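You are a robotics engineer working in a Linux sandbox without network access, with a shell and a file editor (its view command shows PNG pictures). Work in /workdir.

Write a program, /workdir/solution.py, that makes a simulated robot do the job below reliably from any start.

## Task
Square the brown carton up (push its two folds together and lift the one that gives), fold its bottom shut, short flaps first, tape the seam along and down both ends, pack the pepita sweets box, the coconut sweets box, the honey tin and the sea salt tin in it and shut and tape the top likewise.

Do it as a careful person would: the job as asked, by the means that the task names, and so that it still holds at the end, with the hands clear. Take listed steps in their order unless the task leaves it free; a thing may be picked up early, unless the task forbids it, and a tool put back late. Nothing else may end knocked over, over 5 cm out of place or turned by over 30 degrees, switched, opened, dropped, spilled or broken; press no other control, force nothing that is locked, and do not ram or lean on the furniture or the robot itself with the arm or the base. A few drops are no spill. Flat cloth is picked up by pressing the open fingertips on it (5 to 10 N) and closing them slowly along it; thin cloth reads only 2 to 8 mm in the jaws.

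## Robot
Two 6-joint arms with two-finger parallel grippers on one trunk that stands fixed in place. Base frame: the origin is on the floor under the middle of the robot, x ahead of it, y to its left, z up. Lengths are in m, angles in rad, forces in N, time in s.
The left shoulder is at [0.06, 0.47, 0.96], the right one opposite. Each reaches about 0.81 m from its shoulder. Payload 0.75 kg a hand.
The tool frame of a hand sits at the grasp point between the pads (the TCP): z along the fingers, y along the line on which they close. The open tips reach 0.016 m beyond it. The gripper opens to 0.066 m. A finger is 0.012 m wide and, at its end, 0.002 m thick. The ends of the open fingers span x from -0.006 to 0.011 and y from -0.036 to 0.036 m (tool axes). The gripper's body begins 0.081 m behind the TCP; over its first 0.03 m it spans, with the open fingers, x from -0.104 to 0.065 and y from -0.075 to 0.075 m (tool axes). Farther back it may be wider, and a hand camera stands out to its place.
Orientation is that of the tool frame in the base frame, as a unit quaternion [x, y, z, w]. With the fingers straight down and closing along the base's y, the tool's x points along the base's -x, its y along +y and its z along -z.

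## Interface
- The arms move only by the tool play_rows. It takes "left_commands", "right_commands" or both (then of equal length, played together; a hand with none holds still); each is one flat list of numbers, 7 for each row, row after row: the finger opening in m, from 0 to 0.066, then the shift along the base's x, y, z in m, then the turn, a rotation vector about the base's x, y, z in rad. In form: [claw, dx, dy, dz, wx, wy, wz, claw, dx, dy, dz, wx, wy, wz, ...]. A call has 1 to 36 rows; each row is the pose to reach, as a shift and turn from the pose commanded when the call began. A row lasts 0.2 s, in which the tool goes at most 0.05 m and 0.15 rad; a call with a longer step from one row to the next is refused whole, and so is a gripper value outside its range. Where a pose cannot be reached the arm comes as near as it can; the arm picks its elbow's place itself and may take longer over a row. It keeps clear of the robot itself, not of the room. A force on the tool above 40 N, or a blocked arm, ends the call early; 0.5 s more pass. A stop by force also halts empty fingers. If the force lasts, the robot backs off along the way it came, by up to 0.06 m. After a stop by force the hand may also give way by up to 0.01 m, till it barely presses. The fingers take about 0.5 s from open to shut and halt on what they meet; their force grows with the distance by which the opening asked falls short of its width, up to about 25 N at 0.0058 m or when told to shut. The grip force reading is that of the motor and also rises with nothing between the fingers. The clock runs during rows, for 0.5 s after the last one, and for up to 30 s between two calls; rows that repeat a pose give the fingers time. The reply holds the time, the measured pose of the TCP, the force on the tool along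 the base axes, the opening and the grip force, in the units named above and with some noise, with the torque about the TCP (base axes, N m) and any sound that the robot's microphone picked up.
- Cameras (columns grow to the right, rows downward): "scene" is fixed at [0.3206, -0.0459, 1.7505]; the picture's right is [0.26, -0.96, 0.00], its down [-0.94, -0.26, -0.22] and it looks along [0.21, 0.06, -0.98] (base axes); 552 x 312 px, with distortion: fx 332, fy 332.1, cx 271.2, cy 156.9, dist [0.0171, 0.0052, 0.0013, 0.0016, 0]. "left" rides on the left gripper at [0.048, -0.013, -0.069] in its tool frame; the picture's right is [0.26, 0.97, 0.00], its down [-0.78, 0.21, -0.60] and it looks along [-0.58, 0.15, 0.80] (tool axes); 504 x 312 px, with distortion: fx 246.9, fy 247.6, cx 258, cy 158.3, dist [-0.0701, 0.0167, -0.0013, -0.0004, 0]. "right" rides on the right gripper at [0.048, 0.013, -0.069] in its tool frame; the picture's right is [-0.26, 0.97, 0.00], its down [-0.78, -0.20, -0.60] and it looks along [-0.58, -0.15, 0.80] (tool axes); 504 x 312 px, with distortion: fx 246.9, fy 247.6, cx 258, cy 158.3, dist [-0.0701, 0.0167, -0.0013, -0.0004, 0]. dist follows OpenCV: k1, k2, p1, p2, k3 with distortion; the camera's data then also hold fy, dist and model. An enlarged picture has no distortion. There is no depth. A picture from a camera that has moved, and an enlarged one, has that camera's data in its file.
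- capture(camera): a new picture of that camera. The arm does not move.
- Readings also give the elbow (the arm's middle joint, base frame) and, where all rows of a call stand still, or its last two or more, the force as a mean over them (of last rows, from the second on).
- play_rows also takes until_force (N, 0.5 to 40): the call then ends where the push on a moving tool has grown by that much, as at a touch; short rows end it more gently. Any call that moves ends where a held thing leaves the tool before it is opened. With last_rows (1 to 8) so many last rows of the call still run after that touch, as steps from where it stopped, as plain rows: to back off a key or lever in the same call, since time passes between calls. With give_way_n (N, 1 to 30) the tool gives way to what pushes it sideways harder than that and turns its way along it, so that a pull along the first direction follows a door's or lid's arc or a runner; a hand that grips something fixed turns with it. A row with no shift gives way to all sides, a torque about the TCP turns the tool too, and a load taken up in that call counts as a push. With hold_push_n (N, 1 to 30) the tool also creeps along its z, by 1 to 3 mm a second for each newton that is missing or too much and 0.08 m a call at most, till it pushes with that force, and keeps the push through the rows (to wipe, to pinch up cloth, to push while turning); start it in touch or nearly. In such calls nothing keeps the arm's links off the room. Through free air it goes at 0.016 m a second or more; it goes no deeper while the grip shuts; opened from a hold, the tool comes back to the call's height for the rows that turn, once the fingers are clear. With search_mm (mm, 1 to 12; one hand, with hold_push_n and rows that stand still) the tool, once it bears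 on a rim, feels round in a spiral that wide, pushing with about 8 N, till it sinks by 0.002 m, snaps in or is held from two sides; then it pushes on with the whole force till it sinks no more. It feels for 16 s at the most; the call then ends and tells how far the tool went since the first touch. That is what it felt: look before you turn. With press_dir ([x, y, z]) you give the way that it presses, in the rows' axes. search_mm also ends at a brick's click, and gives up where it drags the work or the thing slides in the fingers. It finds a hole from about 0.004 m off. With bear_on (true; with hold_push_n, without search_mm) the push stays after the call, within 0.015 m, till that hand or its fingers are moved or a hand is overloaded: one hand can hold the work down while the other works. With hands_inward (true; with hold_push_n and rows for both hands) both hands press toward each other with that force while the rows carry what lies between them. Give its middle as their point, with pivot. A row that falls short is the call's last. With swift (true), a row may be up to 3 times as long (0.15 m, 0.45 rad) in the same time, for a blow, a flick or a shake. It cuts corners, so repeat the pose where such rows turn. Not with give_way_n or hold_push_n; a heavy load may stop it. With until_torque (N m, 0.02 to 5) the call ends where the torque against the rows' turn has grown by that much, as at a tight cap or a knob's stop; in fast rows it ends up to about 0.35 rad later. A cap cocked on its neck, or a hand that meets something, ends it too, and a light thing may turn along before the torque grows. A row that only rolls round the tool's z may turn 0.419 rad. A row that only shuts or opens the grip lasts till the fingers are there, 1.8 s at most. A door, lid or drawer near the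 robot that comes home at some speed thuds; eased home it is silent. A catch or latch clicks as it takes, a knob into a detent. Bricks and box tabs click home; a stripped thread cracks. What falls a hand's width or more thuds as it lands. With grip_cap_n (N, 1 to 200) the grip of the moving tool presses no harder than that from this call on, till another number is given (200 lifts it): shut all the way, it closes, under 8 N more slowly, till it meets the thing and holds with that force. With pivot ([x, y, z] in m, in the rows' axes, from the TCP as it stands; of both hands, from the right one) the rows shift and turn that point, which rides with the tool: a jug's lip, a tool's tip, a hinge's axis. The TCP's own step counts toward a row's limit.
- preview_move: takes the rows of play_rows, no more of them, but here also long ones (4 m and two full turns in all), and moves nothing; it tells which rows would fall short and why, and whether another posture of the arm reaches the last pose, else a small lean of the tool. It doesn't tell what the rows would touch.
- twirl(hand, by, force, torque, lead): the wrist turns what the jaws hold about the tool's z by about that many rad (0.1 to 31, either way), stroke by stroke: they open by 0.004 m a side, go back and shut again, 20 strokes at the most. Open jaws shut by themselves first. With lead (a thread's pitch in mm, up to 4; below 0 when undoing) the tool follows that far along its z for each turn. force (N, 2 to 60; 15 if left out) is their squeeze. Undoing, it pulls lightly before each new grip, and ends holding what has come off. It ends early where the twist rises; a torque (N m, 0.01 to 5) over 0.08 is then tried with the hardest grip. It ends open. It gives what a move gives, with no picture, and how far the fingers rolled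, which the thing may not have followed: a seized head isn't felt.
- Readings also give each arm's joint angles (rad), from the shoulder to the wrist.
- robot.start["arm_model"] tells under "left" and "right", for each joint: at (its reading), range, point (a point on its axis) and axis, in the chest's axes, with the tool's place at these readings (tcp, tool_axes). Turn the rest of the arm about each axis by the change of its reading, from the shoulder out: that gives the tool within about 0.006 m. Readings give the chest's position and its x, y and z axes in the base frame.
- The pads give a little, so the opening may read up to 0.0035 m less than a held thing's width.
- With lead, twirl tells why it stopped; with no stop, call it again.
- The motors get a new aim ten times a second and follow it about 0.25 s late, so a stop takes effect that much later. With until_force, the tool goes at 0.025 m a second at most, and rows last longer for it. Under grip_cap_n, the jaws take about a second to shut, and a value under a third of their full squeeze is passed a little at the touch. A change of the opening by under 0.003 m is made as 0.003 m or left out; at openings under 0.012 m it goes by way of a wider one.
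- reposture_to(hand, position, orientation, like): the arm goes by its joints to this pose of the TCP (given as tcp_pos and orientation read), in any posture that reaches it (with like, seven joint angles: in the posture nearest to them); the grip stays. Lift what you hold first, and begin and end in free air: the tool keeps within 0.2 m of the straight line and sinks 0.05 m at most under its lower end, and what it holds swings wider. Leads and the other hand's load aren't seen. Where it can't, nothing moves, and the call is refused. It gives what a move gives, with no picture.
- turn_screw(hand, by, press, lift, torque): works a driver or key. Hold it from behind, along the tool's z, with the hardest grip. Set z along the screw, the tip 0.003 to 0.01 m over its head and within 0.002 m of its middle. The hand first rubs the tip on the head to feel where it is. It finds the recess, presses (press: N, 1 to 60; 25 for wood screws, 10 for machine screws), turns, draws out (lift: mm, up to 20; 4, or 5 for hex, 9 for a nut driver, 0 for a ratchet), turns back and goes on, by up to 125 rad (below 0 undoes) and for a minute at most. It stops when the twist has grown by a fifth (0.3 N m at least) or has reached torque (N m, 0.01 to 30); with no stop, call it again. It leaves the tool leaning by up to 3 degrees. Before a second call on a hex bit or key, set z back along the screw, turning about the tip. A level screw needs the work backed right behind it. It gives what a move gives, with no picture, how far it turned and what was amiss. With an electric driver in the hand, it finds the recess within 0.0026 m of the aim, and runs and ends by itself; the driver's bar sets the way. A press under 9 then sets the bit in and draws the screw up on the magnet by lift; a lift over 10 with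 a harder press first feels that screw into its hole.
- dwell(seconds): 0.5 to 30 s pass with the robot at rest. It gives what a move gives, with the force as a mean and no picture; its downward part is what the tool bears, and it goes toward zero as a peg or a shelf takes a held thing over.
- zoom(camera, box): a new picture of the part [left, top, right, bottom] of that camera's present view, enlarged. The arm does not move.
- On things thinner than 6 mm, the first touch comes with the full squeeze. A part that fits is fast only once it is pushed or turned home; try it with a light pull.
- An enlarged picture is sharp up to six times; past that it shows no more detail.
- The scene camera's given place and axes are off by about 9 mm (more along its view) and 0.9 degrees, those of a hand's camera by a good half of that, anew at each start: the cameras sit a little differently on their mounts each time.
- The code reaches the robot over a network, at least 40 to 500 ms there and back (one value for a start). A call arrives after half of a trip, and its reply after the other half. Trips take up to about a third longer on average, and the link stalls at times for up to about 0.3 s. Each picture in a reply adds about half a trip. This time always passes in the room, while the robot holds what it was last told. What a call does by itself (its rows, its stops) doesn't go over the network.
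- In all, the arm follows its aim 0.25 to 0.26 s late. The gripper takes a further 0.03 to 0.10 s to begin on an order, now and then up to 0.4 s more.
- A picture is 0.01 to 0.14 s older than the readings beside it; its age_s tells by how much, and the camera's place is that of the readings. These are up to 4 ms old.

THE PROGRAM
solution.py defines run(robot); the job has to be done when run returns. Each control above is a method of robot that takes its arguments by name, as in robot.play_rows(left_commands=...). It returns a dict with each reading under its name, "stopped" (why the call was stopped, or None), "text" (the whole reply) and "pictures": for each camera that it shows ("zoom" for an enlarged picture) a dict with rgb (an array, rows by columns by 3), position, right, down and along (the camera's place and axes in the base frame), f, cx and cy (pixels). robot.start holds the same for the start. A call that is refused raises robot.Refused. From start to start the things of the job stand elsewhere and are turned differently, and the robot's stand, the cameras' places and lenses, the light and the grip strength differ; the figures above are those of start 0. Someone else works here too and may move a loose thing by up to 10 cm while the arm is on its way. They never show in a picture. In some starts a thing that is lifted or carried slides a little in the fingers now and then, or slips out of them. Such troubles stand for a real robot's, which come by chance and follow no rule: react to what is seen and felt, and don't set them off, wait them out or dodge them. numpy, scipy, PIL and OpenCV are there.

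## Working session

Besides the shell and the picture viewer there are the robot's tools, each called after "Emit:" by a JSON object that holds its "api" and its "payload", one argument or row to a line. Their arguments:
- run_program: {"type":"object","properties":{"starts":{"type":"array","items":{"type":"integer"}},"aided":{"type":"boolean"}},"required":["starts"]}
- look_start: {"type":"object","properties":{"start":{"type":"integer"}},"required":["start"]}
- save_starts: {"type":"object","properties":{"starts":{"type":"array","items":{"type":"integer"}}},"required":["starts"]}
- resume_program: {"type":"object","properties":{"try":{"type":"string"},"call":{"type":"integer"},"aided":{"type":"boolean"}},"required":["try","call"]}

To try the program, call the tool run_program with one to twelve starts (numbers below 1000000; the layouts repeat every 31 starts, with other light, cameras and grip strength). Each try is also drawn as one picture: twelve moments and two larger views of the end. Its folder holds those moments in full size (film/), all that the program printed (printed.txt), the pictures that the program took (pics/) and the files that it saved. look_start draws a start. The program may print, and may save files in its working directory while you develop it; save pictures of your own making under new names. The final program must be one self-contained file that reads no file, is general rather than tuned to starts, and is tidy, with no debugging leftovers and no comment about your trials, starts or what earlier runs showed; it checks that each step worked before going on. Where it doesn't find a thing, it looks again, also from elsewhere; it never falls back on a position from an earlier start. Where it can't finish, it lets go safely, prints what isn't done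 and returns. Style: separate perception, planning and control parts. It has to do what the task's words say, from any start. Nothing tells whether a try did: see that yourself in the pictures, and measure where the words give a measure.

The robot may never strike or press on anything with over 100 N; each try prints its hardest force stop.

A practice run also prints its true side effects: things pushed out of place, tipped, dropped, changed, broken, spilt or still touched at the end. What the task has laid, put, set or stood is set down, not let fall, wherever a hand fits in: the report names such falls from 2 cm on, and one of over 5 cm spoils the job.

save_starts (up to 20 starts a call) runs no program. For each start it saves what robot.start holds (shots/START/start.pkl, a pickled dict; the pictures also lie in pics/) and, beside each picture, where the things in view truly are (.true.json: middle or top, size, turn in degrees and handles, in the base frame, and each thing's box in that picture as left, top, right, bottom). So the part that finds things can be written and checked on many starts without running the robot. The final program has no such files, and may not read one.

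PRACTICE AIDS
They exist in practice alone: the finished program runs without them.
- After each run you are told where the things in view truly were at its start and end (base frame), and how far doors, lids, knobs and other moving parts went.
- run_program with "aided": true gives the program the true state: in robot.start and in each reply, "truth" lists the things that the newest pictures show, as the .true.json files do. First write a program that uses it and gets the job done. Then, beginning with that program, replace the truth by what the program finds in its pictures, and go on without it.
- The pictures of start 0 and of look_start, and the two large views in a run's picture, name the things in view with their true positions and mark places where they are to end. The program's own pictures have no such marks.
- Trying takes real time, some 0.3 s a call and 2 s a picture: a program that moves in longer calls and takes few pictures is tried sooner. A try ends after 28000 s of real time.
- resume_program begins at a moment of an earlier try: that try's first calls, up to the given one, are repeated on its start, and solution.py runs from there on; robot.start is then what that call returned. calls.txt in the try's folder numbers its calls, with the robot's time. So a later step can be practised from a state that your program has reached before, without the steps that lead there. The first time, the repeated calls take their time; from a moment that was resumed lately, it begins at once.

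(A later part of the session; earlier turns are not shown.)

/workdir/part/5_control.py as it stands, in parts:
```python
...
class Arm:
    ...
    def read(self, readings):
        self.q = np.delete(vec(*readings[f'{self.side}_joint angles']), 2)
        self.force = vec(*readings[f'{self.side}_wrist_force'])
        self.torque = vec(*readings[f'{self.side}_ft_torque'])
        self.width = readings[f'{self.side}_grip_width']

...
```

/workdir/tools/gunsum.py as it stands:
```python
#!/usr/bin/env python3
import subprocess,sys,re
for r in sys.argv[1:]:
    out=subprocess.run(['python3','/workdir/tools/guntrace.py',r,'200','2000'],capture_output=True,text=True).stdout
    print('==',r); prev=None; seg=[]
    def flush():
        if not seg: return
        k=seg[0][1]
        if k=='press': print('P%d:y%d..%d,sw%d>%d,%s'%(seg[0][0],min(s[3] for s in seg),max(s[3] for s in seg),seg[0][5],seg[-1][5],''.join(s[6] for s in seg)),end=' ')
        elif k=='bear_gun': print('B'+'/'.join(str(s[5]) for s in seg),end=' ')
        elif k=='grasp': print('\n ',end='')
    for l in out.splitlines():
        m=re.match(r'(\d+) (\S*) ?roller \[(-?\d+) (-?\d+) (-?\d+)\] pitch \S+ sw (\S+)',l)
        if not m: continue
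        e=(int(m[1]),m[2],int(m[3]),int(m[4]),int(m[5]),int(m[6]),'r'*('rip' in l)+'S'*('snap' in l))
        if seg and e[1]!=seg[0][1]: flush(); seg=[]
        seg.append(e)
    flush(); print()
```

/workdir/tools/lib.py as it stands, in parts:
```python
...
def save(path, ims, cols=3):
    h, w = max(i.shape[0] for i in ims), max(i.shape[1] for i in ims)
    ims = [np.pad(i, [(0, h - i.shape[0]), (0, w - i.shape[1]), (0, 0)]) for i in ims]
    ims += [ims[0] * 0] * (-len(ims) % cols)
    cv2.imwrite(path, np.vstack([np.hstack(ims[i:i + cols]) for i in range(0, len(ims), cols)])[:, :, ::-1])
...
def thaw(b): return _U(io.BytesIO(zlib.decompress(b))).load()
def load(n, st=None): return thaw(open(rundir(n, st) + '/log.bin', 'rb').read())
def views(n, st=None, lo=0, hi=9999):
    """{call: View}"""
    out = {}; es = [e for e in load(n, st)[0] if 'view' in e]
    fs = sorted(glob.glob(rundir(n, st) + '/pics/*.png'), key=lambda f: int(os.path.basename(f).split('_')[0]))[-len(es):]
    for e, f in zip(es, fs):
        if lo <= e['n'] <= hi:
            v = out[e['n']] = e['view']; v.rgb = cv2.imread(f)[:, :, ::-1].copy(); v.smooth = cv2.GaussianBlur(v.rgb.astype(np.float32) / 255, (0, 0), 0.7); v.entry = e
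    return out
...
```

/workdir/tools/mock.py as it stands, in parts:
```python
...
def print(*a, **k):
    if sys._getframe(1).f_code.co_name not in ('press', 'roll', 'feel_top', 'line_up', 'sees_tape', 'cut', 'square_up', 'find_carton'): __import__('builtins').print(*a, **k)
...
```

Emit:
{"api": "run_program", "payload": {
  "starts": [10,11,13,15],
  "aided": true
}}

```text
start 10: the program ran to its end; ended at 1367 s after 1019 calls; force stops 0; side effects: none; picture: runs/083_start10/film.png
truly, at the start (base frame, m): brown carton middle [0.468, -0.113, 0.732], turned -84.0 degrees; pepita sweets box middle [0.472, 0.192, 0.753], turned 86.0 degrees; brown carton inside top [0.424, -0.118, 0.803], turned -84.0 degrees; coconut sweets box middle [0.569, 0.297, 0.758], turned 94.0 degrees; honey tin middle [0.568, 0.192, 0.759], turned 90.0 degrees; sea salt tin middle [0.473, 0.297, 0.759], turned 90.0 degrees; parts board middle [0.52, 0.242, 0.734], turned 90.0 degrees; brown carton left bottom flap middle [0.383, -0.092, 0.738], turned to 0.0 degrees (shut 90.0, open 0.0); brown carton front bottom flap middle [0.383, -0.123, 0.732], turned to 0.0 degrees (shut 90.0, open 0.0); brown carton left wall middle [0.465, -0.083, 0.738], turned to 2.0 degrees (shut 90.0, open 0.0); brown carton back bottom flap middle [0.398, -0.262, 0.741], turned to 0.0 degrees (shut 90.0, open 0.0); brown carton back wall middle [0.484, -0.252, 0.741], turned to 178.0 degrees (shut 90.0, open 0.0); brown carton left top flap middle [0.547, -0.074, 0.738], turned to 0.0 degrees (shut 90.0, open 0.0); brown carton front top flap middle [0.554, -0.104, 0.732], turned to 0.0 degrees (shut 90.0, open 0.0); brown carton back top flap middle [0.57, -0.243,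 0.741], turned to 0.0 degrees (shut 90.0, open 0.0)
truly, at the end (base frame, m): brown carton middle [0.497, -0.028, 0.782], turned -10.0 degrees; brown carton back top flap middle [0.48, -0.135, 0.833], turned to 90.3 degrees (shut 90.0, open 0.0)
truly, parts that move: brown carton left bottom flap turns from 90 (shut) to 0 (open) degrees: 0 at the start, -0.2 to 95.8 on the way, 89.6 at the end; brown carton front bottom flap turns from 90 (shut) to 0 (open) degrees: 0 at the start, -1.8 to 90.3 on the way, 89.8 at the end; brown carton left wall turns from 90 (shut) to 0 (open) degrees: 2 at the start, 2 to 135 on the way, 88.8 at the end; brown carton back bottom flap turns from 90 (shut) to 0 (open) degrees: 0 at the start, -0.2 to 90.4 on the way, 89.8 at the end; brown carton back wall turns from 90 (shut) to 0 (open) degrees: 178 at the start, 45 to 178 on the way, 91.2 at the end; brown carton left top flap turns from 90 (shut) to 0 (open) degrees: 0 at the start, 0 to 149.9 on the way, 90 at the end; brown carton front top flap turns from 90 (shut) to 0 (open) degrees: 0 at the start, -0.8 to 90.3 on the way, 88.7 at the end; brown carton back top flap turns from 90 (shut) to 0 (open) degrees: 0 at the start, -4.8 to 90.3 on the way, 90.3 at the end
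The carton is packed and taped shut.

start 11: the program ran to its end; ended at 1429 s after 1001 calls; force stops 0; side effects: none; picture: runs/083_start11/film.png
truly, at the start (base frame, m): brown carton middle [0.39, -0.21, 0.732], turned -90.0 degrees; pepita sweets box middle [0.44, 0.055, 0.753], turned 137.0 degrees; brown carton inside top [0.345, -0.21, 0.803], turned -90.0 degrees; coconut sweets box middle [0.418, 0.196, 0.758], turned 145.0 degrees; honey tin middle [0.5, 0.13, 0.759], turned 141.0 degrees; sea salt tin middle [0.358, 0.121, 0.759], turned 141.0 degrees; parts board middle [0.431, 0.124, 0.734], turned 141.0 degrees; brown carton back wall middle [0.39, -0.35, 0.741], turned to 178.0 degrees (shut 90.0, open 0.0); brown carton left wall middle [0.39, -0.18, 0.738], turned to 2.0 degrees (shut 90.0, open 0.0); brown carton back bottom flap middle [0.304, -0.35, 0.741], turned to 0.0 degrees (shut 90.0, open 0.0); brown carton back top flap middle [0.476, -0.35, 0.741], turned to 0.0 degrees (shut 90.0, open 0.0); brown carton front bottom flap middle [0.304, -0.21, 0.732], turned to 0.0 degrees (shut 90.0, open 0.0); brown carton front top flap middle [0.476, -0.21, 0.732], turned to 0.0 degrees (shut 90.0, open 0.0); brown carton left bottom flap middle [0.308, -0.18, 0.738], turned to 0.0 degrees (shut 90.0, open 0.0); brown carton left top flap middle [0.472, -0.18, 0.738], turned to 0.0 degrees (shut 90.0, open 0.0); carton leaflet middle [0.72, -0.18, 0.863], turned -90.0 degrees
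truly, at the end (base frame, m): brown carton middle [0.449, -0.047, 0.782], turned 5.0 degrees; red tape gun middle [0.429, -0.59, 0.759], turned 0.0 degrees; brown carton back top flap middle [0.463, -0.154, 0.833], turned to 90.3 degrees (shut 90.0, open 0.0); brown carton left top flap middle [0.392, -0.123, 0.829], turned to 90.3 degrees (shut 90.0, open 0.0); brown carton back wall middle [0.466, -0.19, 0.782], turned to 92.1 degrees (shut 90.0, open 0.0)
truly, parts that move: brown carton back wall turns from 90 (shut) to 0 (open) degrees: 178 at the start, 45 to 178 on the way, 92.1 at the end; brown carton left wall turns from 90 (shut) to 0 (open) degrees: 2 at the start, 2 to 135 on the way, 87.9 at the end; brown carton back bottom flap turns from 90 (shut) to 0 (open) degrees: 0 at the start, 0 to 90.3 on the way, 90 at the end; brown carton back top flap turns from 90 (shut) to 0 (open) degrees: 0 at the start, -4.2 to 90.4 on the way, 90.3 at the end; brown carton front bottom flap turns from 90 (shut) to 0 (open) degrees: 0 at the start, 0 to 90.3 on the way, 90 at the end; brown carton front top flap turns from 90 (shut) to 0 (open) degrees: 0 at the start, -0.4 to 90.3 on the way, 89.8 at the end; brown carton left bottom flap turns from 90 (shut) to 0 (open) degrees: 0 at the start, 0 to 95 on the way, 89.7 at the end; brown carton left top flap turns from 90 (shut) to 0 (open) degrees: 0 at the start, 0 to 149.7 on the way, 90.3 at the end
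The carton is packed and taped shut.

start 13: the program ran to its end; ended at 1412 s after 1006 calls; force stops 0; side effects: none; picture: runs/083_start13/film.png
truly, at the start (base frame, m): brown carton middle [0.385, -0.165, 0.732], turned -86.0 degrees; pepita sweets box middle [0.523, 0.13, 0.753], turned -172.0 degrees; brown carton inside top [0.341, -0.169, 0.803], turned -86.0 degrees; coconut sweets box middle [0.401, 0.203, 0.758], turned -164.0 degrees; honey tin middle [0.503, 0.224, 0.759], turned -168.0 degrees; sea salt tin middle [0.42, 0.108, 0.759], turned -168.0 degrees; parts board middle [0.464, 0.167, 0.734], turned -168.0 degrees; brown carton left bottom flap middle [0.301, -0.142, 0.738], turned to 0.0 degrees (shut 90.0, open 0.0); brown carton front bottom flap middle [0.299, -0.172, 0.732], turned to 0.0 degrees (shut 90.0, open 0.0); brown carton left wall middle [0.383, -0.135, 0.738], turned to 2.0 degrees (shut 90.0, open 0.0); brown carton left top flap middle [0.465, -0.129, 0.738], turned to 0.0 degrees (shut 90.0, open 0.0); brown carton back bottom flap middle [0.31, -0.311, 0.741], turned to 0.0 degrees (shut 90.0, open 0.0); brown carton front top flap middle [0.471, -0.158, 0.732], turned to 0.0 degrees (shut 90.0, open 0.0); brown carton back wall middle [0.396, -0.305, 0.741], turned to 178.0 degrees (shut 90.0, open 0.0); brown carton back top flap middle [0.482, -0.298, 0.741], turned to 0.0 degrees (shut 90.0, open 0.0)
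truly, at the end (base frame, m): brown carton middle [0.494, -0.031, 0.782], turned -13.0 degrees; red tape gun middle [0.503, -0.559, 0.759], turned -6.0 degrees; brown carton back top flap middle [0.475, -0.137, 0.833], turned to 90.2 degrees (shut 90.0, open 0.0)
truly, parts that move: brown carton left bottom flap turns from 90 (shut) to 0 (open) degrees: 0 at the start, -0.2 to 96.5 on the way, 89.7 at the end; brown carton front bottom flap turns from 90 (shut) to 0 (open) degrees: 0 at the start, 0 to 90.4 on the way, 90 at the end; brown carton left wall turns from 90 (shut) to 0 (open) degrees: 2 at the start, 2 to 135 on the way, 87.5 at the end; brown carton left top flap turns from 90 (shut) to 0 (open) degrees: 0 at the start, 0 to 145.8 on the way, 89.9 at the end; brown carton back bottom flap turns from 90 (shut) to 0 (open) degrees: 0 at the start, 0 to 90.4 on the way, 90 at the end; brown carton front top flap turns from 90 (shut) to 0 (open) degrees: 0 at the start, -0.4 to 90.3 on the way, 90.2 at the end; brown carton back wall turns from 90 (shut) to 0 (open) degrees: 178 at the start, 45 to 178 on the way, 92.5 at the end; brown carton back top flap turns from 90 (shut) to 0 (open) degrees: 0 at the start, -3.1 to 90.4 on the way, 90.2 at the end
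The carton is packed and taped shut.

start 15: the program ran to its end; ended at 969 s after 610 calls; force stops 0; side effects: none; picture: runs/083_start15/film.png
truly, at the start (base frame, m): brown carton middle [0.39, -0.21, 0.732], turned -90.0 degrees; pepita sweets box middle [0.404, 0.182, 0.753], turned -28.0 degrees; brown carton inside top [0.345, -0.21, 0.803], turned -90.0 degrees; coconut sweets box middle [0.461, 0.052, 0.758], turned -20.0 degrees; honey tin middle [0.365, 0.094, 0.759], turned -24.0 degrees; sea salt tin middle [0.5, 0.14, 0.759], turned -24.0 degrees; parts board middle [0.43, 0.118, 0.734], turned -24.0 degrees; brown carton back wall middle [0.39, -0.35, 0.741], turned to 178.0 degrees (shut 90.0, open 0.0); brown carton back top flap middle [0.476, -0.35, 0.741], turned to 0.0 degrees (shut 90.0, open 0.0); brown carton front top flap middle [0.476, -0.21, 0.732], turned to 0.0 degrees (shut 90.0, open 0.0); brown carton left wall middle [0.39, -0.18, 0.738], turned to 2.0 degrees (shut 90.0, open 0.0); brown carton left top flap middle [0.472, -0.18, 0.738], turned to 0.0 degrees (shut 90.0, open 0.0); brown carton back bottom flap middle [0.304, -0.35, 0.741], turned to 0.0 degrees (shut 90.0, open 0.0); brown carton front bottom flap middle [0.304, -0.21, 0.732], turned to 0.0 degrees (shut 90.0, open 0.0); brown carton left bottom flap middle [0.308, -0.18, 0.738], turned to 0.0 degrees (shut 90.0, open 0.0); carton leaflet middle [0.72, -0.18, 0.863], turned -90.0 degrees
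truly, at the end (base frame, m): brown carton middle [0.438, -0.048, 0.851], turned 178.0 degrees; pepita sweets box middle [0.404, 0.182, 0.753], turned -28.0 degrees; brown carton inside top [0.435, -0.119, 0.896], turned 178.0 degrees; coconut sweets box middle [0.461, 0.052, 0.758], turned -20.0 degrees; honey tin middle [0.365, 0.094, 0.759], turned -24.0 degrees; sea salt tin middle [0.5, 0.14, 0.759], turned -24.0 degrees; brown carton back bottom flap middle [0.427, -0.155, 0.902], turned to 90.4 degrees (shut 90.0, open 0.0); brown carton back wall middle [0.426, -0.191, 0.851], turned to 92.8 degrees (shut 90.0, open 0.0); brown carton right bottom flap middle [0.366, -0.118, 0.897], turned to 92.4 degrees (shut 90.0, open 0.0); brown carton right wall middle [0.33, -0.115, 0.851], turned to 87.2 degrees (shut 90.0, open 0.0); brown carton left bottom flap middle [0.498, -0.12, 0.898], turned to 90.0 degrees (shut 90.0, open 0.0); brown carton front bottom flap middle [0.437, -0.083, 0.902], turned to 90.3 degrees (shut 90.0, open 0.0); brown carton back top flap middle [0.426, -0.19, 0.765], turned to 1.9 degrees (shut 90.0, open 0.0)
truly, parts that move: brown carton back wall turns from 90 (shut) to 0 (open) degrees: 178 at the start, 45 to 178 on the way, 92.8 at the end; brown carton back top flap turns from 90 (shut) to 0 (open) degrees: 0 at the start, -0.7 to 7.2 on the way, 1.9 at the end; brown carton front top flap turns from 90 (shut) to 0 (open) degrees: 0 at the start, -4.2 to 2.3 on the way, -0.1 at the end; brown carton left wall turns from 90 (shut) to 0 (open) degrees: 2 at the start, 2 to 135 on the way, 87.2 at the end; brown carton left top flap turns from 90 (shut) to 0 (open) degrees: 0 at the start, 0 to 0 on the way, 0 at the end;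 brown carton back bottom flap turns from 90 (shut) to 0 (open) degrees: 0 at the start, -1.4 to 90.4 on the way, 90.4 at the end; brown carton front bottom flap turns from 90 (shut) to 0 (open) degrees: 0 at the start, 0 to 90.3 on the way, 90.3 at the end; brown carton left bottom flap turns from 90 (shut) to 0 (open) degrees: 0 at the start, 0 to 95.3 on the way, 90 at the end
Not done: shut and tape its bottom; turn it over;
```

```bash
cd /workdir; sed -n '3,$p' runs/083_start15/out.txt | sed 's/LTA=42 STA=77 TTA=117//' | cut -c1-420; for s in 10 11 13; do echo == $s; grep -E "slide|SETBACK|bare" runs/083_start$s/out.txt | grep -v "held thing left" | cut -c1-380; done
```

```text
f75 seat [-0.0, -1.0] seat [-2.3, 0.5] seat [-1.7, 1.4] 120 30 0.3421 0.0113 LW=31 [0 7 0] [ 1 -1  0] [ 1 -9  1] [ 1 -3  1]
131 t239 square the c carton [ 0.44  -0.24   0.802] yaw 78.0 sk 0 fl [0 0 0 0] | true [ 0.442 -0.242  0.732] -101.0 LW=86 STA=77
m35 150 up LW=88 [ 0 -1  0] [ 0  3 -1] [ 2  1 -1] [ 1 -1  1]
m37/12 159 t288 stand it up carton [ 0.441 -0.12   0.849] yaw -6.7 sk 2 fl [ 0  1  0 -1] | true [ 0.451 -0.049  0.851] 174.0 LW=88 STA=77
m38 183 t323 creased carton [ 0.43  -0.122  0.849] yaw -6.5 sk 1 fl [44  1  1  0] | true [ 0.439 -0.051  0.851] 174.0 LBF=44 LW=89 STA=77
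m38 207 t354 creased carton [ 0.431 -0.119  0.849] yaw -5.9 sk 2 fl [44  2 45 -1] | true [ 0.44  -0.049  0.851] 174.0 LBF=44 LW=88 RBF=44 STA=77
218 SETBACK stopped in row 2 (right hand): the held thing left the tool; the commanded pose is now the measured one attempt:1954>seal:2332>fold_short_flaps:2168>nip_near_flap:2151>grip
220 nipped 0.0157 LBF=44 LW=88 RBF=154 [1 1 0] [-1  3  1] [-1  0 -1] [2 1 2]
m41 230 t391 nipped carton [ 0.433 -0.114  0.849] yaw -3.4 sk 2 fl [44  1 88 -1] | true [ 0.439 -0.043  0.851] 177.0 LBF=44 LW=88 RBF=93 STA=77
267 locked FBF=89 LBF=95 LW=87 RBF=92 [0 0 5] [2 1 2] [ 0 -2  2] [-1  3 -2]
287 held FBF=86 LW=87 RBF=92 [ 1 -2 15] [-1 -1  5] [ 0  0 -1] [-5  3 -1]
m40 f62 slide 0 14 [sw0.3 -2 [ 0 -3  0]] [sw1.9 -1 [ 1 -2  0]] 6.0/3r 5.3/4r 6.2/4r | [sw0.5 1 [-1  0  0]] 10.4/2r 9.5/3r 8.8/3r | 8.4/3 8.8/3r 8.8/3r 8.9/3r | [sw-0.7 1 [-3  1  0]] 5.4/-3r 6.4/-5rr | 4.9/-5 5.1/-6S 366 SETBACK stopped in row 31 (right hand): the held thing left the tool; the commanded pose is now the measured one attempt:1954>seal:2335>tape_seam:2240>put_gun_down:2247>bear_gun:2278>move
Setback: stopped in row 31 (right hand): the held thing left the tool; the commanded pose is now the measured one
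m30/33 387 locked KTF=5 FTF=-3 LW=87 RBF=92 [-3  4 12] [-1 -3  0] [0 1 0] [-1  3 -1]
407 held LW=87 RBF=92 [-1  2 13] [ 3 -1  6] [ 0  0 -2] [-2  2 -2]
m30 m31 f4 f13 f25 427 SETBACK the tape gun is not to be seen attempt:1954>seal:2335>tape_seam:2216>find_gun:2023>find
Setback: the tape gun is not to be seen
m31/33 446 locked KTF=6 FTF=-4 LW=87 RBF=92 [-3  4 12] [ 0 -2  0] [0 1 0] [0 4 0]
465 held KTF=3 LW=87 RBF=92 [-1  1 14] [ 4 -1  7] [-1  0 -1] [-1  2 -3]
m29 m29 f5 f9 f13 485 SETBACK the tape gun is not to be seen attempt:1954>seal:2335>tape_seam:2216>find_gun:2023>find
Setback: the tape gun is not to be seen
m32/34 505 locked KTF=4 FTF=-3 LW=87 RBF=92 [-3  5 12] [ 0 -3  0] [0 0 0] [2 1 4]
524 held KTF=3 LW=87 RBF=92 [-2  1 14] [ 1 -2  6] [ 0  0 -1] [-3  0 -2]
m30 m31 f3 f8 f10 544 SETBACK the tape gun is not to be seen attempt:1954>seal:2335>tape_seam:2216>find_gun:2023>find
Setback: the tape gun is not to be seen
m32/35 563 locked KTF=6 FTF=-4 LW=87 RBF=92 [-3  4 13] [-1 -3  0] [0 0 0] [-3  3  4]
582 held KTF=3 LW=87 RBF=92 [-1  1 15] [ 3 -2  6] [ 0  0 -2] [-2  2 -3]
m29 m31 f9 f15 f17 602 SETBACK the tape gun is not to be seen attempt:1954>seal:2335>tape_seam:2216>find_gun:2023>find
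Setback: the tape gun is not to be seen
Not done: shut and tape its bottom; turn it over; move it to be packed; pack the honey tin; pack the sea salt tin; pack the coconut sweets box; pack the pepita sweets box; shut and tape its top; put the tape gun back
calls 610 t 968.6
== 10
m36 f27 f34 f33 slide 0 29 [sw5.0 -1 [1 0 0]] [sw4.9 -1 [1 0 0]] [sw5.9 -2 [ 1 -1  0]] 4.6/12 4.6/16r 3.3/16r | [sw8.4 -4 [ 4 -1  3]] 8.6/3r 9.1/6r 8.6/6r | 9.1/8 8.7/8r 8.3/8r 8.9/8r | [sw6.9 0 [6 0 3]] 4.3/-8r 5.3/-9 [sw8.1 -5 [10 -1  3]] [sw7.7 -1 [11  0  3]] [sw8.1 -3 [ 9 -1  3]] 5.5/-6r 5.7/-7r | 6.3/-8 5.3/-10S m32 bare 0 428 t593 shut and tap carton [ 0.429 -0.088  0.852
m41 f39 f40 slide 0 11 [sw5.8 -1 [0 0 0]] [sw6.0 -1 [1 0 0]] [sw7.6 -3 [ 2 -3  0]] 4.4/15r 3.1/16Sr 3.0/16r | [sw10.6 -4 [5 0 4]] 8.3/4r 9.0/7r 8.2/7r | 8.9/8 8.4/8r 8.3/8r 8.5/8r | [sw8.8 -1 [5 0 3]] 5.0/-6 4.9/-7Sr | 5.1/-9Sr 4.8/-13S m36 bare 1 994 t1334 shut and tap carton [ 0.484 -0.101  0.785] yaw -10.4 sk -1 fl [87 92 86 84] | true [ 0.497 -0.028  0.782] -10.0 FTF=89 LW=
== 11
m38 f59 slide 0 9 [sw2.3 -2 [ 2 -2  1]] [sw3.8 -1 [ 2 -1  1]] 5.2/6 5.2/7rr 5.3/8r | [sw5.0 -1 [1 0 1]] 9.4/3r 8.6/3r 9.1/4r | 9.7/5 8.6/5r 9.0/5r 8.8/5r | [sw4.9 -2 [1 0 1]] 5.1/-2rr 5.9/-4r | 5.2/-4 5.2/-6S m33 bare 0 388 t583 shut and tap carton [ 0.427 -0.11   0.848] yaw -2.9 sk 2 fl [89 79 84 87] | true [ 0.433 -0.037  0.851] 177.0 LW=88 STA=77
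m40 f59 slide 0 6 [sw2.7 -2 [ 3 -2  1]] [sw3.9 -1 [ 2 -1  0]] 5.4/7r 5.4/9Srr 5.9/11r | [sw4.9 -1 [1 0 2]] 8.7/2r 9.5/4r 9.5/6r | 9.3/6 8.4/6r 8.5/6r 8.4/6r | [sw5.7 -1 [2 1 1]] 5.5/-4r 5.8/-5r | 5.7/-6Sr 4.7/-7S m34 bare 0 975 t1386 shut and tap carton [ 0.456 -0.12   0.781] yaw 5.1 sk -2 fl [90 80 89 83] | true [ 0.449 -0.047  0.782] 5.0 LW=88 STA=77
== 13
m35 143 SETBACK right hand out of reach, approached as far as the arm can attempt:1954>stand_up:2095>grasp:1981>approach:1977>go>travel
m35/9 156 SETBACK right hand out of reach, approached as far as the arm can attempt:1954>stand_up:2095>grasp:1981>approach:1977>go>travel
m37 f53 slide 0 4 [sw2.9 0 [3 0 1]] [sw3.3 -1 [ 5 -1  2]] 5.0/4r 5.4/5r 5.5/6r | [sw6.0 -1 [ 1 -1  1]] 9.9/2r 9.8/3rr 10.2/4r | 8.9/5r 9.1/5r 8.7/5rr 8.8/5r | [sw3.4 2 [ 2 -3  2]] 5.6/-7r 5.0/-7r | 6.0/-7 4.8/-8S m35 bare 0 407 t615 shut and tap carton [ 0.423 -0.086  0.849] yaw 0.5 sk 2 fl [87 95 87 77] | true [ 0.422 -0.015  0.851] -180.0 LW=87
m42 f57 slide 0 7 [sw-0.8 0 [ 2 -1  1]] [sw-2.0 -2 [ 5 -1  2]] 5.3/4r 5.2/5r 5.3/5r | [sw7.2 -2 [ 1 -1  1]] [sw7.3 -2 [ 1 -2  1]] 9.6/4r 9.2/6r 8.3/6r | 8.7/8r 8.4/8r 8.4/8 [sw4.4 -0 [ 3 -2  2]] 9.2/3r 8.6/5r 10.0/5r | [sw4.3 1 [ 0 -1  2]] 6.0/-5r 5.6/-6 [sw0.1 -2 [ 3 -3  3]] [sw0.2 -3 [ 1 -2  3]] 5.7/-1r 5.7/-2r | 5.6/-3rSr 4.9/-4S m40 bare 0 982 t1379 shut and tap carton [ 0.
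```

```bash
cd /workdir && python3 tools/guntrace.py 83/15 300 430 | cut -c1-120 | grep -v -E " (press|fly) " ; python3 tools/guntrace.py 83/15 358 368 | cut -c1-120; sed -n '366,372p' runs/083_start15/calls.txt | cut -c1-400; cat runs/083_start15/printed.txt | head
```

```text
301 grasp roller [168 -623 -142] pitch -0 sw 0 tl -1 cart [0 0 0] 90 f[0 0 0] FB86 RB92
302 grasp roller [168 -623 -143] pitch 0 sw -0 tl -1 cart [0 0 0] 90 f[-2 1 0] FB86 RB92
303 grasp roller [168 -623 -142] pitch -0 sw 0 tl -1 cart [0 0 0] 90 f[-1 1 0] FB86 RB92
304 grasp roller [168 -623 -142] pitch -0 sw 0 tl -1 cart [0 0 0] 90 f[0 0 -1] FB86 RB92
305 grasp roller [168 -620 -142] pitch -0 sw 0 tl -0 cart [0 0 0] 90 f[0 0 0] FB86 RB92
306 tape_sea roller [113 -595 -142] pitch -0 sw 0 tl -0 cart [0 0 0] 90 f[2 -2 0] FB86 RB92
307 bear_gun roller [ 95 -619 -158] pitch 73 sw 0 tl -1 cart [0 0 0] 90 f[-1 1 -2] FB86 RB92
308 bear_gun roller [ 22 -148 35] pitch 76 sw 0 tl -1 cart [0 0 0] 90 f[0 0 -5] FB86 RB92
340 lay_tape roller [14 -4 14] pitch 46 sw -0 tl 1 cart [-1 3 0] 90 f[3 0 3] RB92
341 lay_tape roller [14 -3 14] pitch 46 sw -0 tl 1 cart [-1 2 0] 90 f[2 1 4] RB92
365 tape_sea roller [-155 1 53] pitch 58 sw -1 tl -2 cart [0 3 0] 90 f[0 0 -6] RB92
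358 press roller [-121 -3 -40] pitch 37 sw -3 tl -5 cart [0 0 0] 90 f[-4 1 -3] RB92 rip
359 press roller [-122 -4 -42] pitch 37 sw -3 tl -6 cart [0 0 0] 90 f[-5 1 -3] RB92
360 press roller [-121 -5 -57] pitch 37 sw -3 tl -5 cart [0 0 0] 90 f[-4 2 -2] RB92
361 press roller [-124 -6 -60] pitch 52 sw -3 tl -6 cart [0 0 0] 90 f[-4 2 -6] RB92 snap
362 press roller [-123 -8 -59] pitch 52 sw -3 tl -6 cart [0 1 0] 90 f[-6 -2 -7] RB92
363 fly roller [-155 8 -50] pitch 61 sw -0 tl -2 cart [0 1 0] 90 f[0 0 -6] RB92
364 fly roller [-155 1 52] pitch 58 sw -1 tl -2 cart [0 1 0] 90 f[0 0 -5] RB92
365 tape_sea roller [-155 1 53] pitch 58 sw -1 tl -2 cart [0 1 0] 90 f[0 0 -6] RB92
366 594.9 s play_rows
367 595.9 s play_rows
368 600.3 s play_rows
369 601.2 s play_rows
370 605.6 s play_rows
371 606.6 s reposture_to
372 609.2 s play_rows
Not done: shut and tape its bottom; turn it over; 
```

View /workdir/runs/083_start15/film.png

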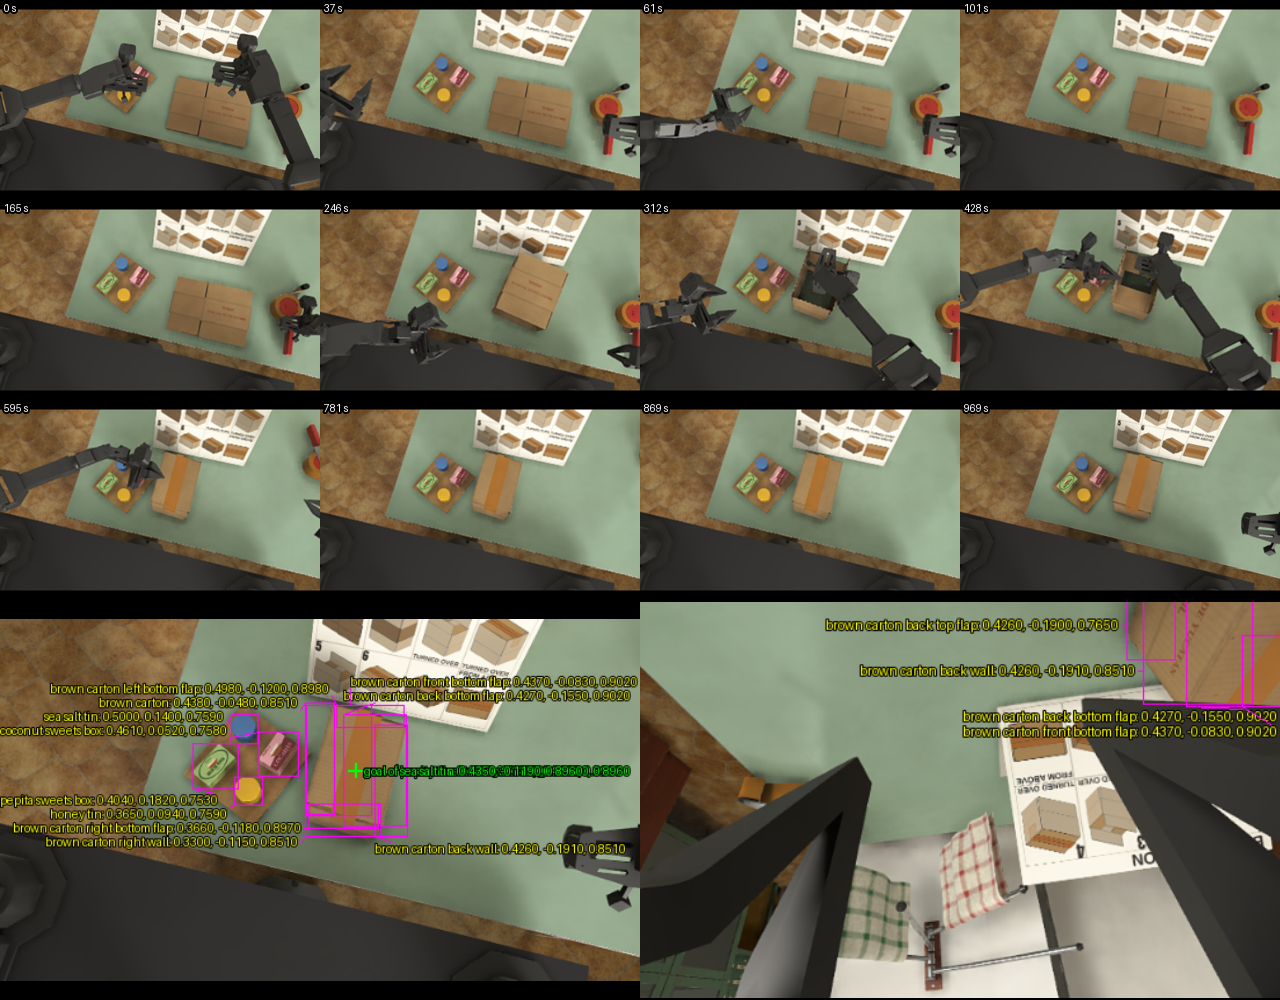

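```bash
cd /workdir && cat > /tmp/a.py <<'E'
exec(open('/workdir/tools/lib.py').read())
log,marks=load(83,15)
for e in log:
    if 363<=e['n']<=372 or any('gun' in t['name'] for t in e.get('truth',[])) and e['n']>366:
        g=[t for t in e.get('truth',[]) if 'gun' in t['name']]
        print(e['n'],e['name'],e.get('t'),e.get('right_tcp_pos'),e.get('right_grip_width'),e.get('right_grip_force'),e.get('right_wrist_force'),e.get('heard'),[(t['centre'],t.get('yaw'),t.get('tilt'),t.get('handles')) for t in g])
j=thaw(marks[max(m for m in marks if m<366)])[0]
print(j.lookout.table_front, j.planner.obstacles if hasattr(j.planner,'obstacles') else '')
V=views(83,15)
save('/tmp/v.png',[v.rgb for m,v in V.items() if 408<m<428][:6],3)
E
python3 /tmp/a.py 2>&1 | cut -c1-300 | head -30; sed -n '/def hoisting/,/^TAPE_STROKE/p' part/4_strokes.py; grep -n "def hoisting_spot" -A22 part/4z_plans.py;  grep -n "def gun_aside" -A14 part/4z_plans.py
```

```text
363 play_rows 583.5 [0.2192, -0.0795, 1.0328] 0.0202 32.9 [0.0, 0.2, -6.1] None [([0.256, -0.096, 1.0], -4.0, 92, [[0.195, -0.092, 1.073]])]
364 play_rows 586.6 [0.2121, -0.0843, 1.1312] 0.0202 33.5 [-0.1, -0.1, -5.4] None [([0.25, -0.101, 1.1], -4.0, 91, [[0.186, -0.096, 1.17]])]
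365 play_rows 588.1 [0.212, -0.0844, 1.1319] 0.0202 33.1 [-0.4, 0.3, -5.5] None [([0.25, -0.101, 1.101], -3.0, 92, [[0.186, -0.096, 1.171]])]
366 play_rows 594.9 [0.4064, -0.4931, 1.0571] 0.0 23.5 [-2.1, 1.1, 0.6] thud []
367 play_rows 595.9 [0.4065, -0.4932, 1.0571] 0.0 23.3 [0.2, -0.5, -1.2] None []
368 play_rows 600.3 [0.4065, -0.4932, 1.0572] 0.0 24.3 [0.1, 0.3, 1.0] None []
369 play_rows 601.2 [0.4058, -0.4932, 1.0582] 0.0 23.6 [0.2, 0.2, -1.2] None []
370 play_rows 605.6 [0.3295, -0.4438, 1.1212] 0.0 23.0 [0.0, -0.3, -0.5] None []
371 reposture_to 606.6 [0.3316, -0.4431, 1.1227] 0.0 23.6 [2.2, 0.0, 0.6] None []
372 play_rows 609.2 [0.3314, -0.443, 1.1224] 0.0 23.1 [1.0, -0.4, -0.4] None []
0.22500000000000006 
def hoisting(gun):
    """The lying tape gun's poses as it is rolled upright on its roller's end, so that it cannot droop."""
    roll = np.r_[0:85:7, 90]
    turns = about_x(roll) @ about_z(-np.interp(roll, (0, 40, 90), (0, 45, 70)))
    foot = ROLLER @ shift(z=-GUN_HALF_THICK)
    lift = ROLLER_RADIUS * length(turns[:, :2, 2]) + 0.04 * (roll == 90)
    return gun @ foot @ shift(z=lift) @ turns @ inverse(foot)


def roller_at(x, z, pitch):
    """The tape gun's pose in the carton's frame, its roller at x along the seam and z over the shut face."""
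    y = np.interp(x, (-0.11, -0.09), (0.004, 0))      # on the near wall the roller is forced to the right
    return shift(x, y, z + HALF_HIGH + 0.003) @ about_y(pitch) @ about_x(90) @ inverse(ROLLER)


# The legs of the tape gun's stroke, with the roller's places as for roller_at.
TAPE_STROKE = {'beside': [(0.06, 0.035, 72)],
133:    def hoisting_spot(self, gun, carton_pose):
134-        """Where to slide the tape gun so that it can be hoisted and carried through the whole stroke."""
135-        def eases(spot):
136-            there, back = carrying_gun(spot, carton_pose)
137-            yield self.gun_room(slid(gun, spot, 4)[1:])
138-            yield self.ease('right', joined(slid(gun, spot), hoisting(spot)) @ ON_HANDLE, 0.03, ['tape gun'])
139-            yield 2 * self.ease('right', there, 0.03, ['tape gun'], CARRIED_GUN)
140-            yield 2 * self.ease('right', back, 0.03, ['tape gun'], CARRIED_GUN)
141-            yield 4 * self.ease('right', joined(hoisting(spot) @ ON_HANDLE, there, carton_pose @ taping(), back),
142-                                0.03, ['tape gun', 'carton'])
143-
144-        spots = grid(np.arange(0.34, 0.59, 0.04), np.arange(-0.68, -0.35, 0.04), gun[2, 3], (-30, -15, 0, 15))
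145-        return easiest([gun] + by_nearness(spots, gun), lambda spot: least(eases(spot)), 'take up the tape gun')
146-
147-    def turning(self, start):
148-        """Where the carton is set down once it is turned over, and each hand's path in two parts."""
149-        def paths(name, end):
150-            side = STROKES[name].side
151-            return [(start @ path, turning_over(side, path, start, end, sense))
152-                    for path in STROKES[name].paths for sense in (1, -1)[:1 + (side == 'right')]]
153-
154-        def ease(name, parts):
155-            return self.stroke_ease(STROKES[name], joined(*parts))
128:    def gun_aside(self, gun):
129-        """A place for the tape gun that leaves more room for the work."""
130-        return easiest([spun(gun, dx, dy, 0) for dy in (-0.11, -0.08, -0.05) for dx in (0, -0.04, 0.04)], lambda spot: min(
131-            self.gun_room(spot), self.ease('right', slid(gun, spot) @ ON_HANDLE, 0.05, ['tape gun'])), 'move the tape gun')
132-
133-    def hoisting_spot(self, gun, carton_pose):
134-        """Where to slide the tape gun so that it can be hoisted and carried through the whole stroke."""
135-        def eases(spot):
136-            there, back = carrying_gun(spot, carton_pose)
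137-            yield self.gun_room(slid(gun, spot, 4)[1:])
138-            yield self.ease('right', joined(slid(gun, spot), hoisting(spot)) @ ON_HANDLE, 0.03, ['tape gun'])
139-            yield 2 * self.ease('right', there, 0.03, ['tape gun'], CARRIED_GUN)
140-            yield 2 * self.ease('right', back, 0.03, ['tape gun'], CARRIED_GUN)
141-            yield 4 * self.ease('right', joined(hoisting(spot) @ ON_HANDLE, there, carton_pose @ taping(), back),
142-                                0.03, ['tape gun', 'carton'])
```

View /tmp/v.png

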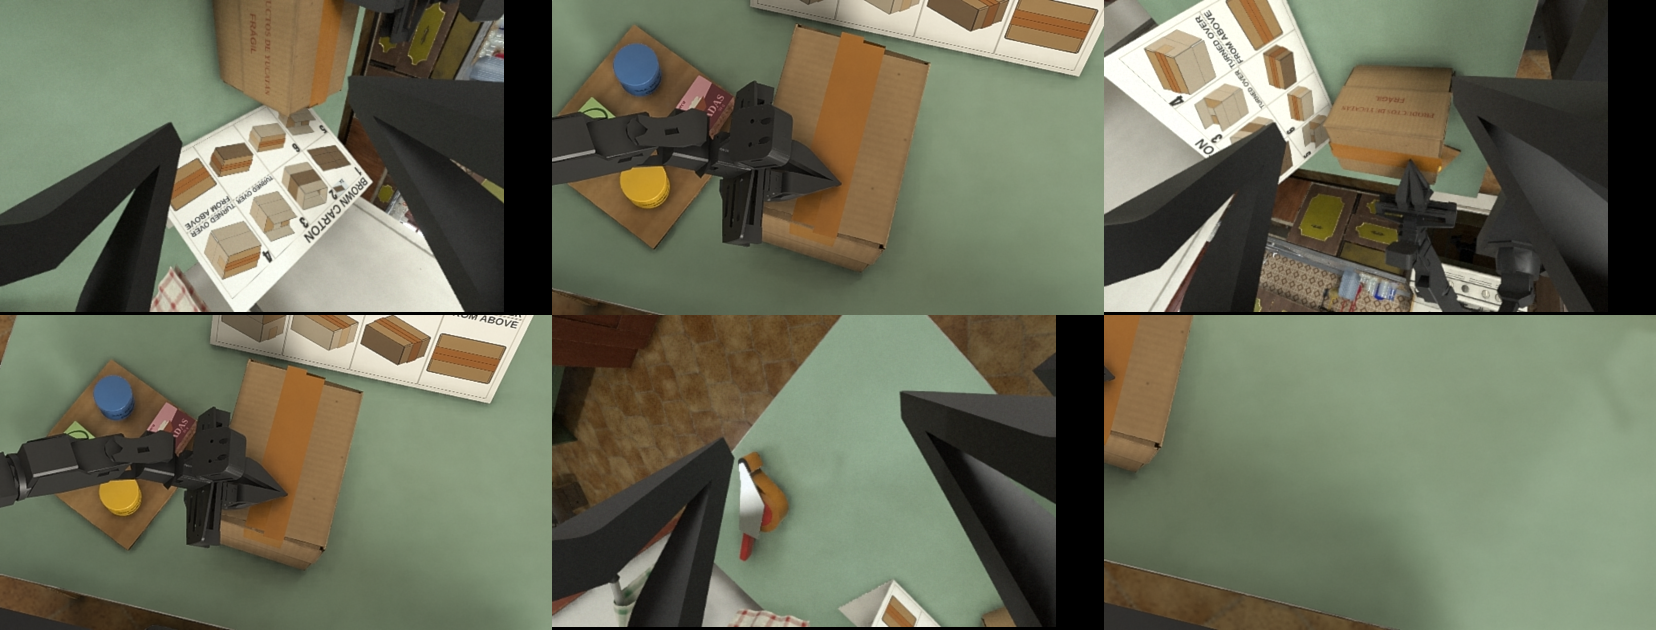

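```bash
cd /workdir; python3 tools/tapes.py 83/10 83/11 83/13; python3 tools/gunsum.py 83/10 83/11 83/13 83/15 | cut -c1-260; python3 tools/guntrace.py 83/10 955 985 | cut -c1-110
```

```text
== 83/10

 B4 P331:y-3..7,sw4>8,rr P356:y-11..-9,sw6>6,rrr P367:y-11..-7,sw6>6,rrr P379:y0..9,sw7>8,r P395:y-5..9,sw8>9,rrS B7/2/1 
 B3 P912:y-1..9,sw6>10,rrSr P937:y-9..-6,sw10>8,rrr P947:y-12..-7,sw8>7,rrr P958:y1..8,sw9>8,rSrSS B7/7/2/2 
 
== 83/11

 B3 P321:y-3..0,sw2>4,rrr P336:y-11..0,sw5>4,rrr P345:y-5..-1,sw4>4,rrr P357:y-17..-11,sw0>1,rrrS B4/1/0 P905:y-4..2,sw3>4,rrSrr P921:y-1..2,sw5>4,rrr P932:y-1..0,sw4>5,rrr P942:y-13..-10,sw3>2,rrrSS B4/4 
== 83/13

 B3 P340:y1..9,sw4>4,rrr P354:y-7..-3,sw5>4,rrrr P362:y-7..-4,sw4>4,rrrr P375:y-8..6,sw4>1,rrS B2/0/0 
 B-1 P891:y9..17,sw-1>1,rrr P906:y-8..-1,sw6>5,rrr P916:y-12..-4,sw5>4,rr P925:y-1..4,sw5>5,rrr P938:y-9..-6,sw2>1,r P951:y2..9,sw1>2,rrrSS B3/3/0/0 
 
== 83/15

 P320:y-12..-5,sw0>0,rrr P334:y-7..-1,sw1>0,rrr P342:y-4..-2,sw0>0,rrr P353:y-8..0,sw-2>-3,rrrS 
955 fly roller [-117 -3 -2] pitch 33 sw 8 tl -2 cart [0 0 0] 90 f[-3 -1 -3]
957 fly roller [-116 -3 -10] pitch 36 sw 7 tl -2 cart [0 0 0] 90 f[0 -1 -4]
958 press roller [-115 3 -16] pitch 39 sw 9 tl -5 cart [0 0 0] 90 f[-4 -1 -3]
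959 press roller [-115 1 -18] pitch 40 sw 9 tl -7 cart [0 0 0] 90 f[-2 0 -7]
960 press roller [-116 2 -15] pitch 41 sw 9 tl -9 cart [0 0 0] 90 f[-3 0 -6]
961 press roller [-116 4 -15] pitch 41 sw 9 tl -11 cart [0 0 0] 90 f[-3 0 -6]
962 press roller [-116 7 -13] pitch 40 sw 10 tl -11 cart [0 0 0] 90 f[-4 -2 -3]
963 press roller [-116 8 -40] pitch 40 sw 10 tl -12 cart [0 0 0] 90 f[-3 2 -1] snap, rip
964 press roller [-117 6 -44] pitch 40 sw 9 tl -13 cart [0 0 0] 90 f[-4 0 -3]
965 press roller [-116 3 -59] pitch 40 sw 10 tl -12 cart [0 0 0] 90 f[-4 0 -2]
966 press roller [-117 5 -61] pitch 41 sw 10 tl -13 cart [0 0 0] 90 f[-4 0 -3] snap, rip
967 press roller [-117 5 -62] pitch 41 sw 9 tl -14 cart [0 0 0] 90 f[-3 0 -5]
968 press roller [-120 4 -56] pitch 55 sw 10 tl -14 cart [0 0 0] 90 f[-3 -1 -4] snap
969 press roller [-120 3 -56] pitch 54 sw 9 tl -15 cart [0 0 0] 90 f[-8 -2 1]
970 press roller [-120 4 -57] pitch 54 sw 8 tl -17 cart [0 0 0] 90 f[-7 2 0]
971 fly roller [-154 -6 -66] pitch 63 sw 6 tl -5 cart [0 0 0] 90 f[1 2 -6]
972 fly roller [-151 -3 46] pitch 60 sw 7 tl -5 cart [0 0 0] 90 f[1 0 -6]
973 tape_sea roller [-152 -3 46] pitch 60 sw 7 tl -6 cart [0 0 0] 90 f[0 -1 -6]
974 bear_gun roller [142 -447 -26] pitch 70 sw 7 tl -3 cart [0 0 0] 90 f[-2 1 -4]
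975 bear_gun roller [203 -553 -65] pitch 72 sw 7 tl -3 cart [0 0 0] 90 f[-1 0 -3]
976 bear_gun roller [219 -558 -76] pitch 4 sw 2 tl -1 cart [0 0 0] 90 f[1 0 -2]
977 bear_gun roller [224 -552 -76] pitch 2 sw 2 tl -0 cart [0 0 0] 90 f[1 0 -1]
978 put_gun_ roller [363 -496 -76] pitch 2 sw 2 tl -1 cart [0 0 0] 90 f[-3 1 0]
979 let_go roller [362 -498 -73] pitch -0 sw -0 tl -1 cart [0 0 0] 90 f[-2 1 1]
980 let_go roller [362 -498 -73] pitch -0 sw -0 tl -0 cart [0 0 0] 90 f[0 0 -2]
981 go roller [362 -498 -73] pitch -0 sw -0 tl -0 cart [0 0 0] 90 f[0 0 -1]
982 views_of roller [362 -498 -73] pitch -0 sw -0 tl -0 cart [0 0 0] 90 f[0 0 -1]
```

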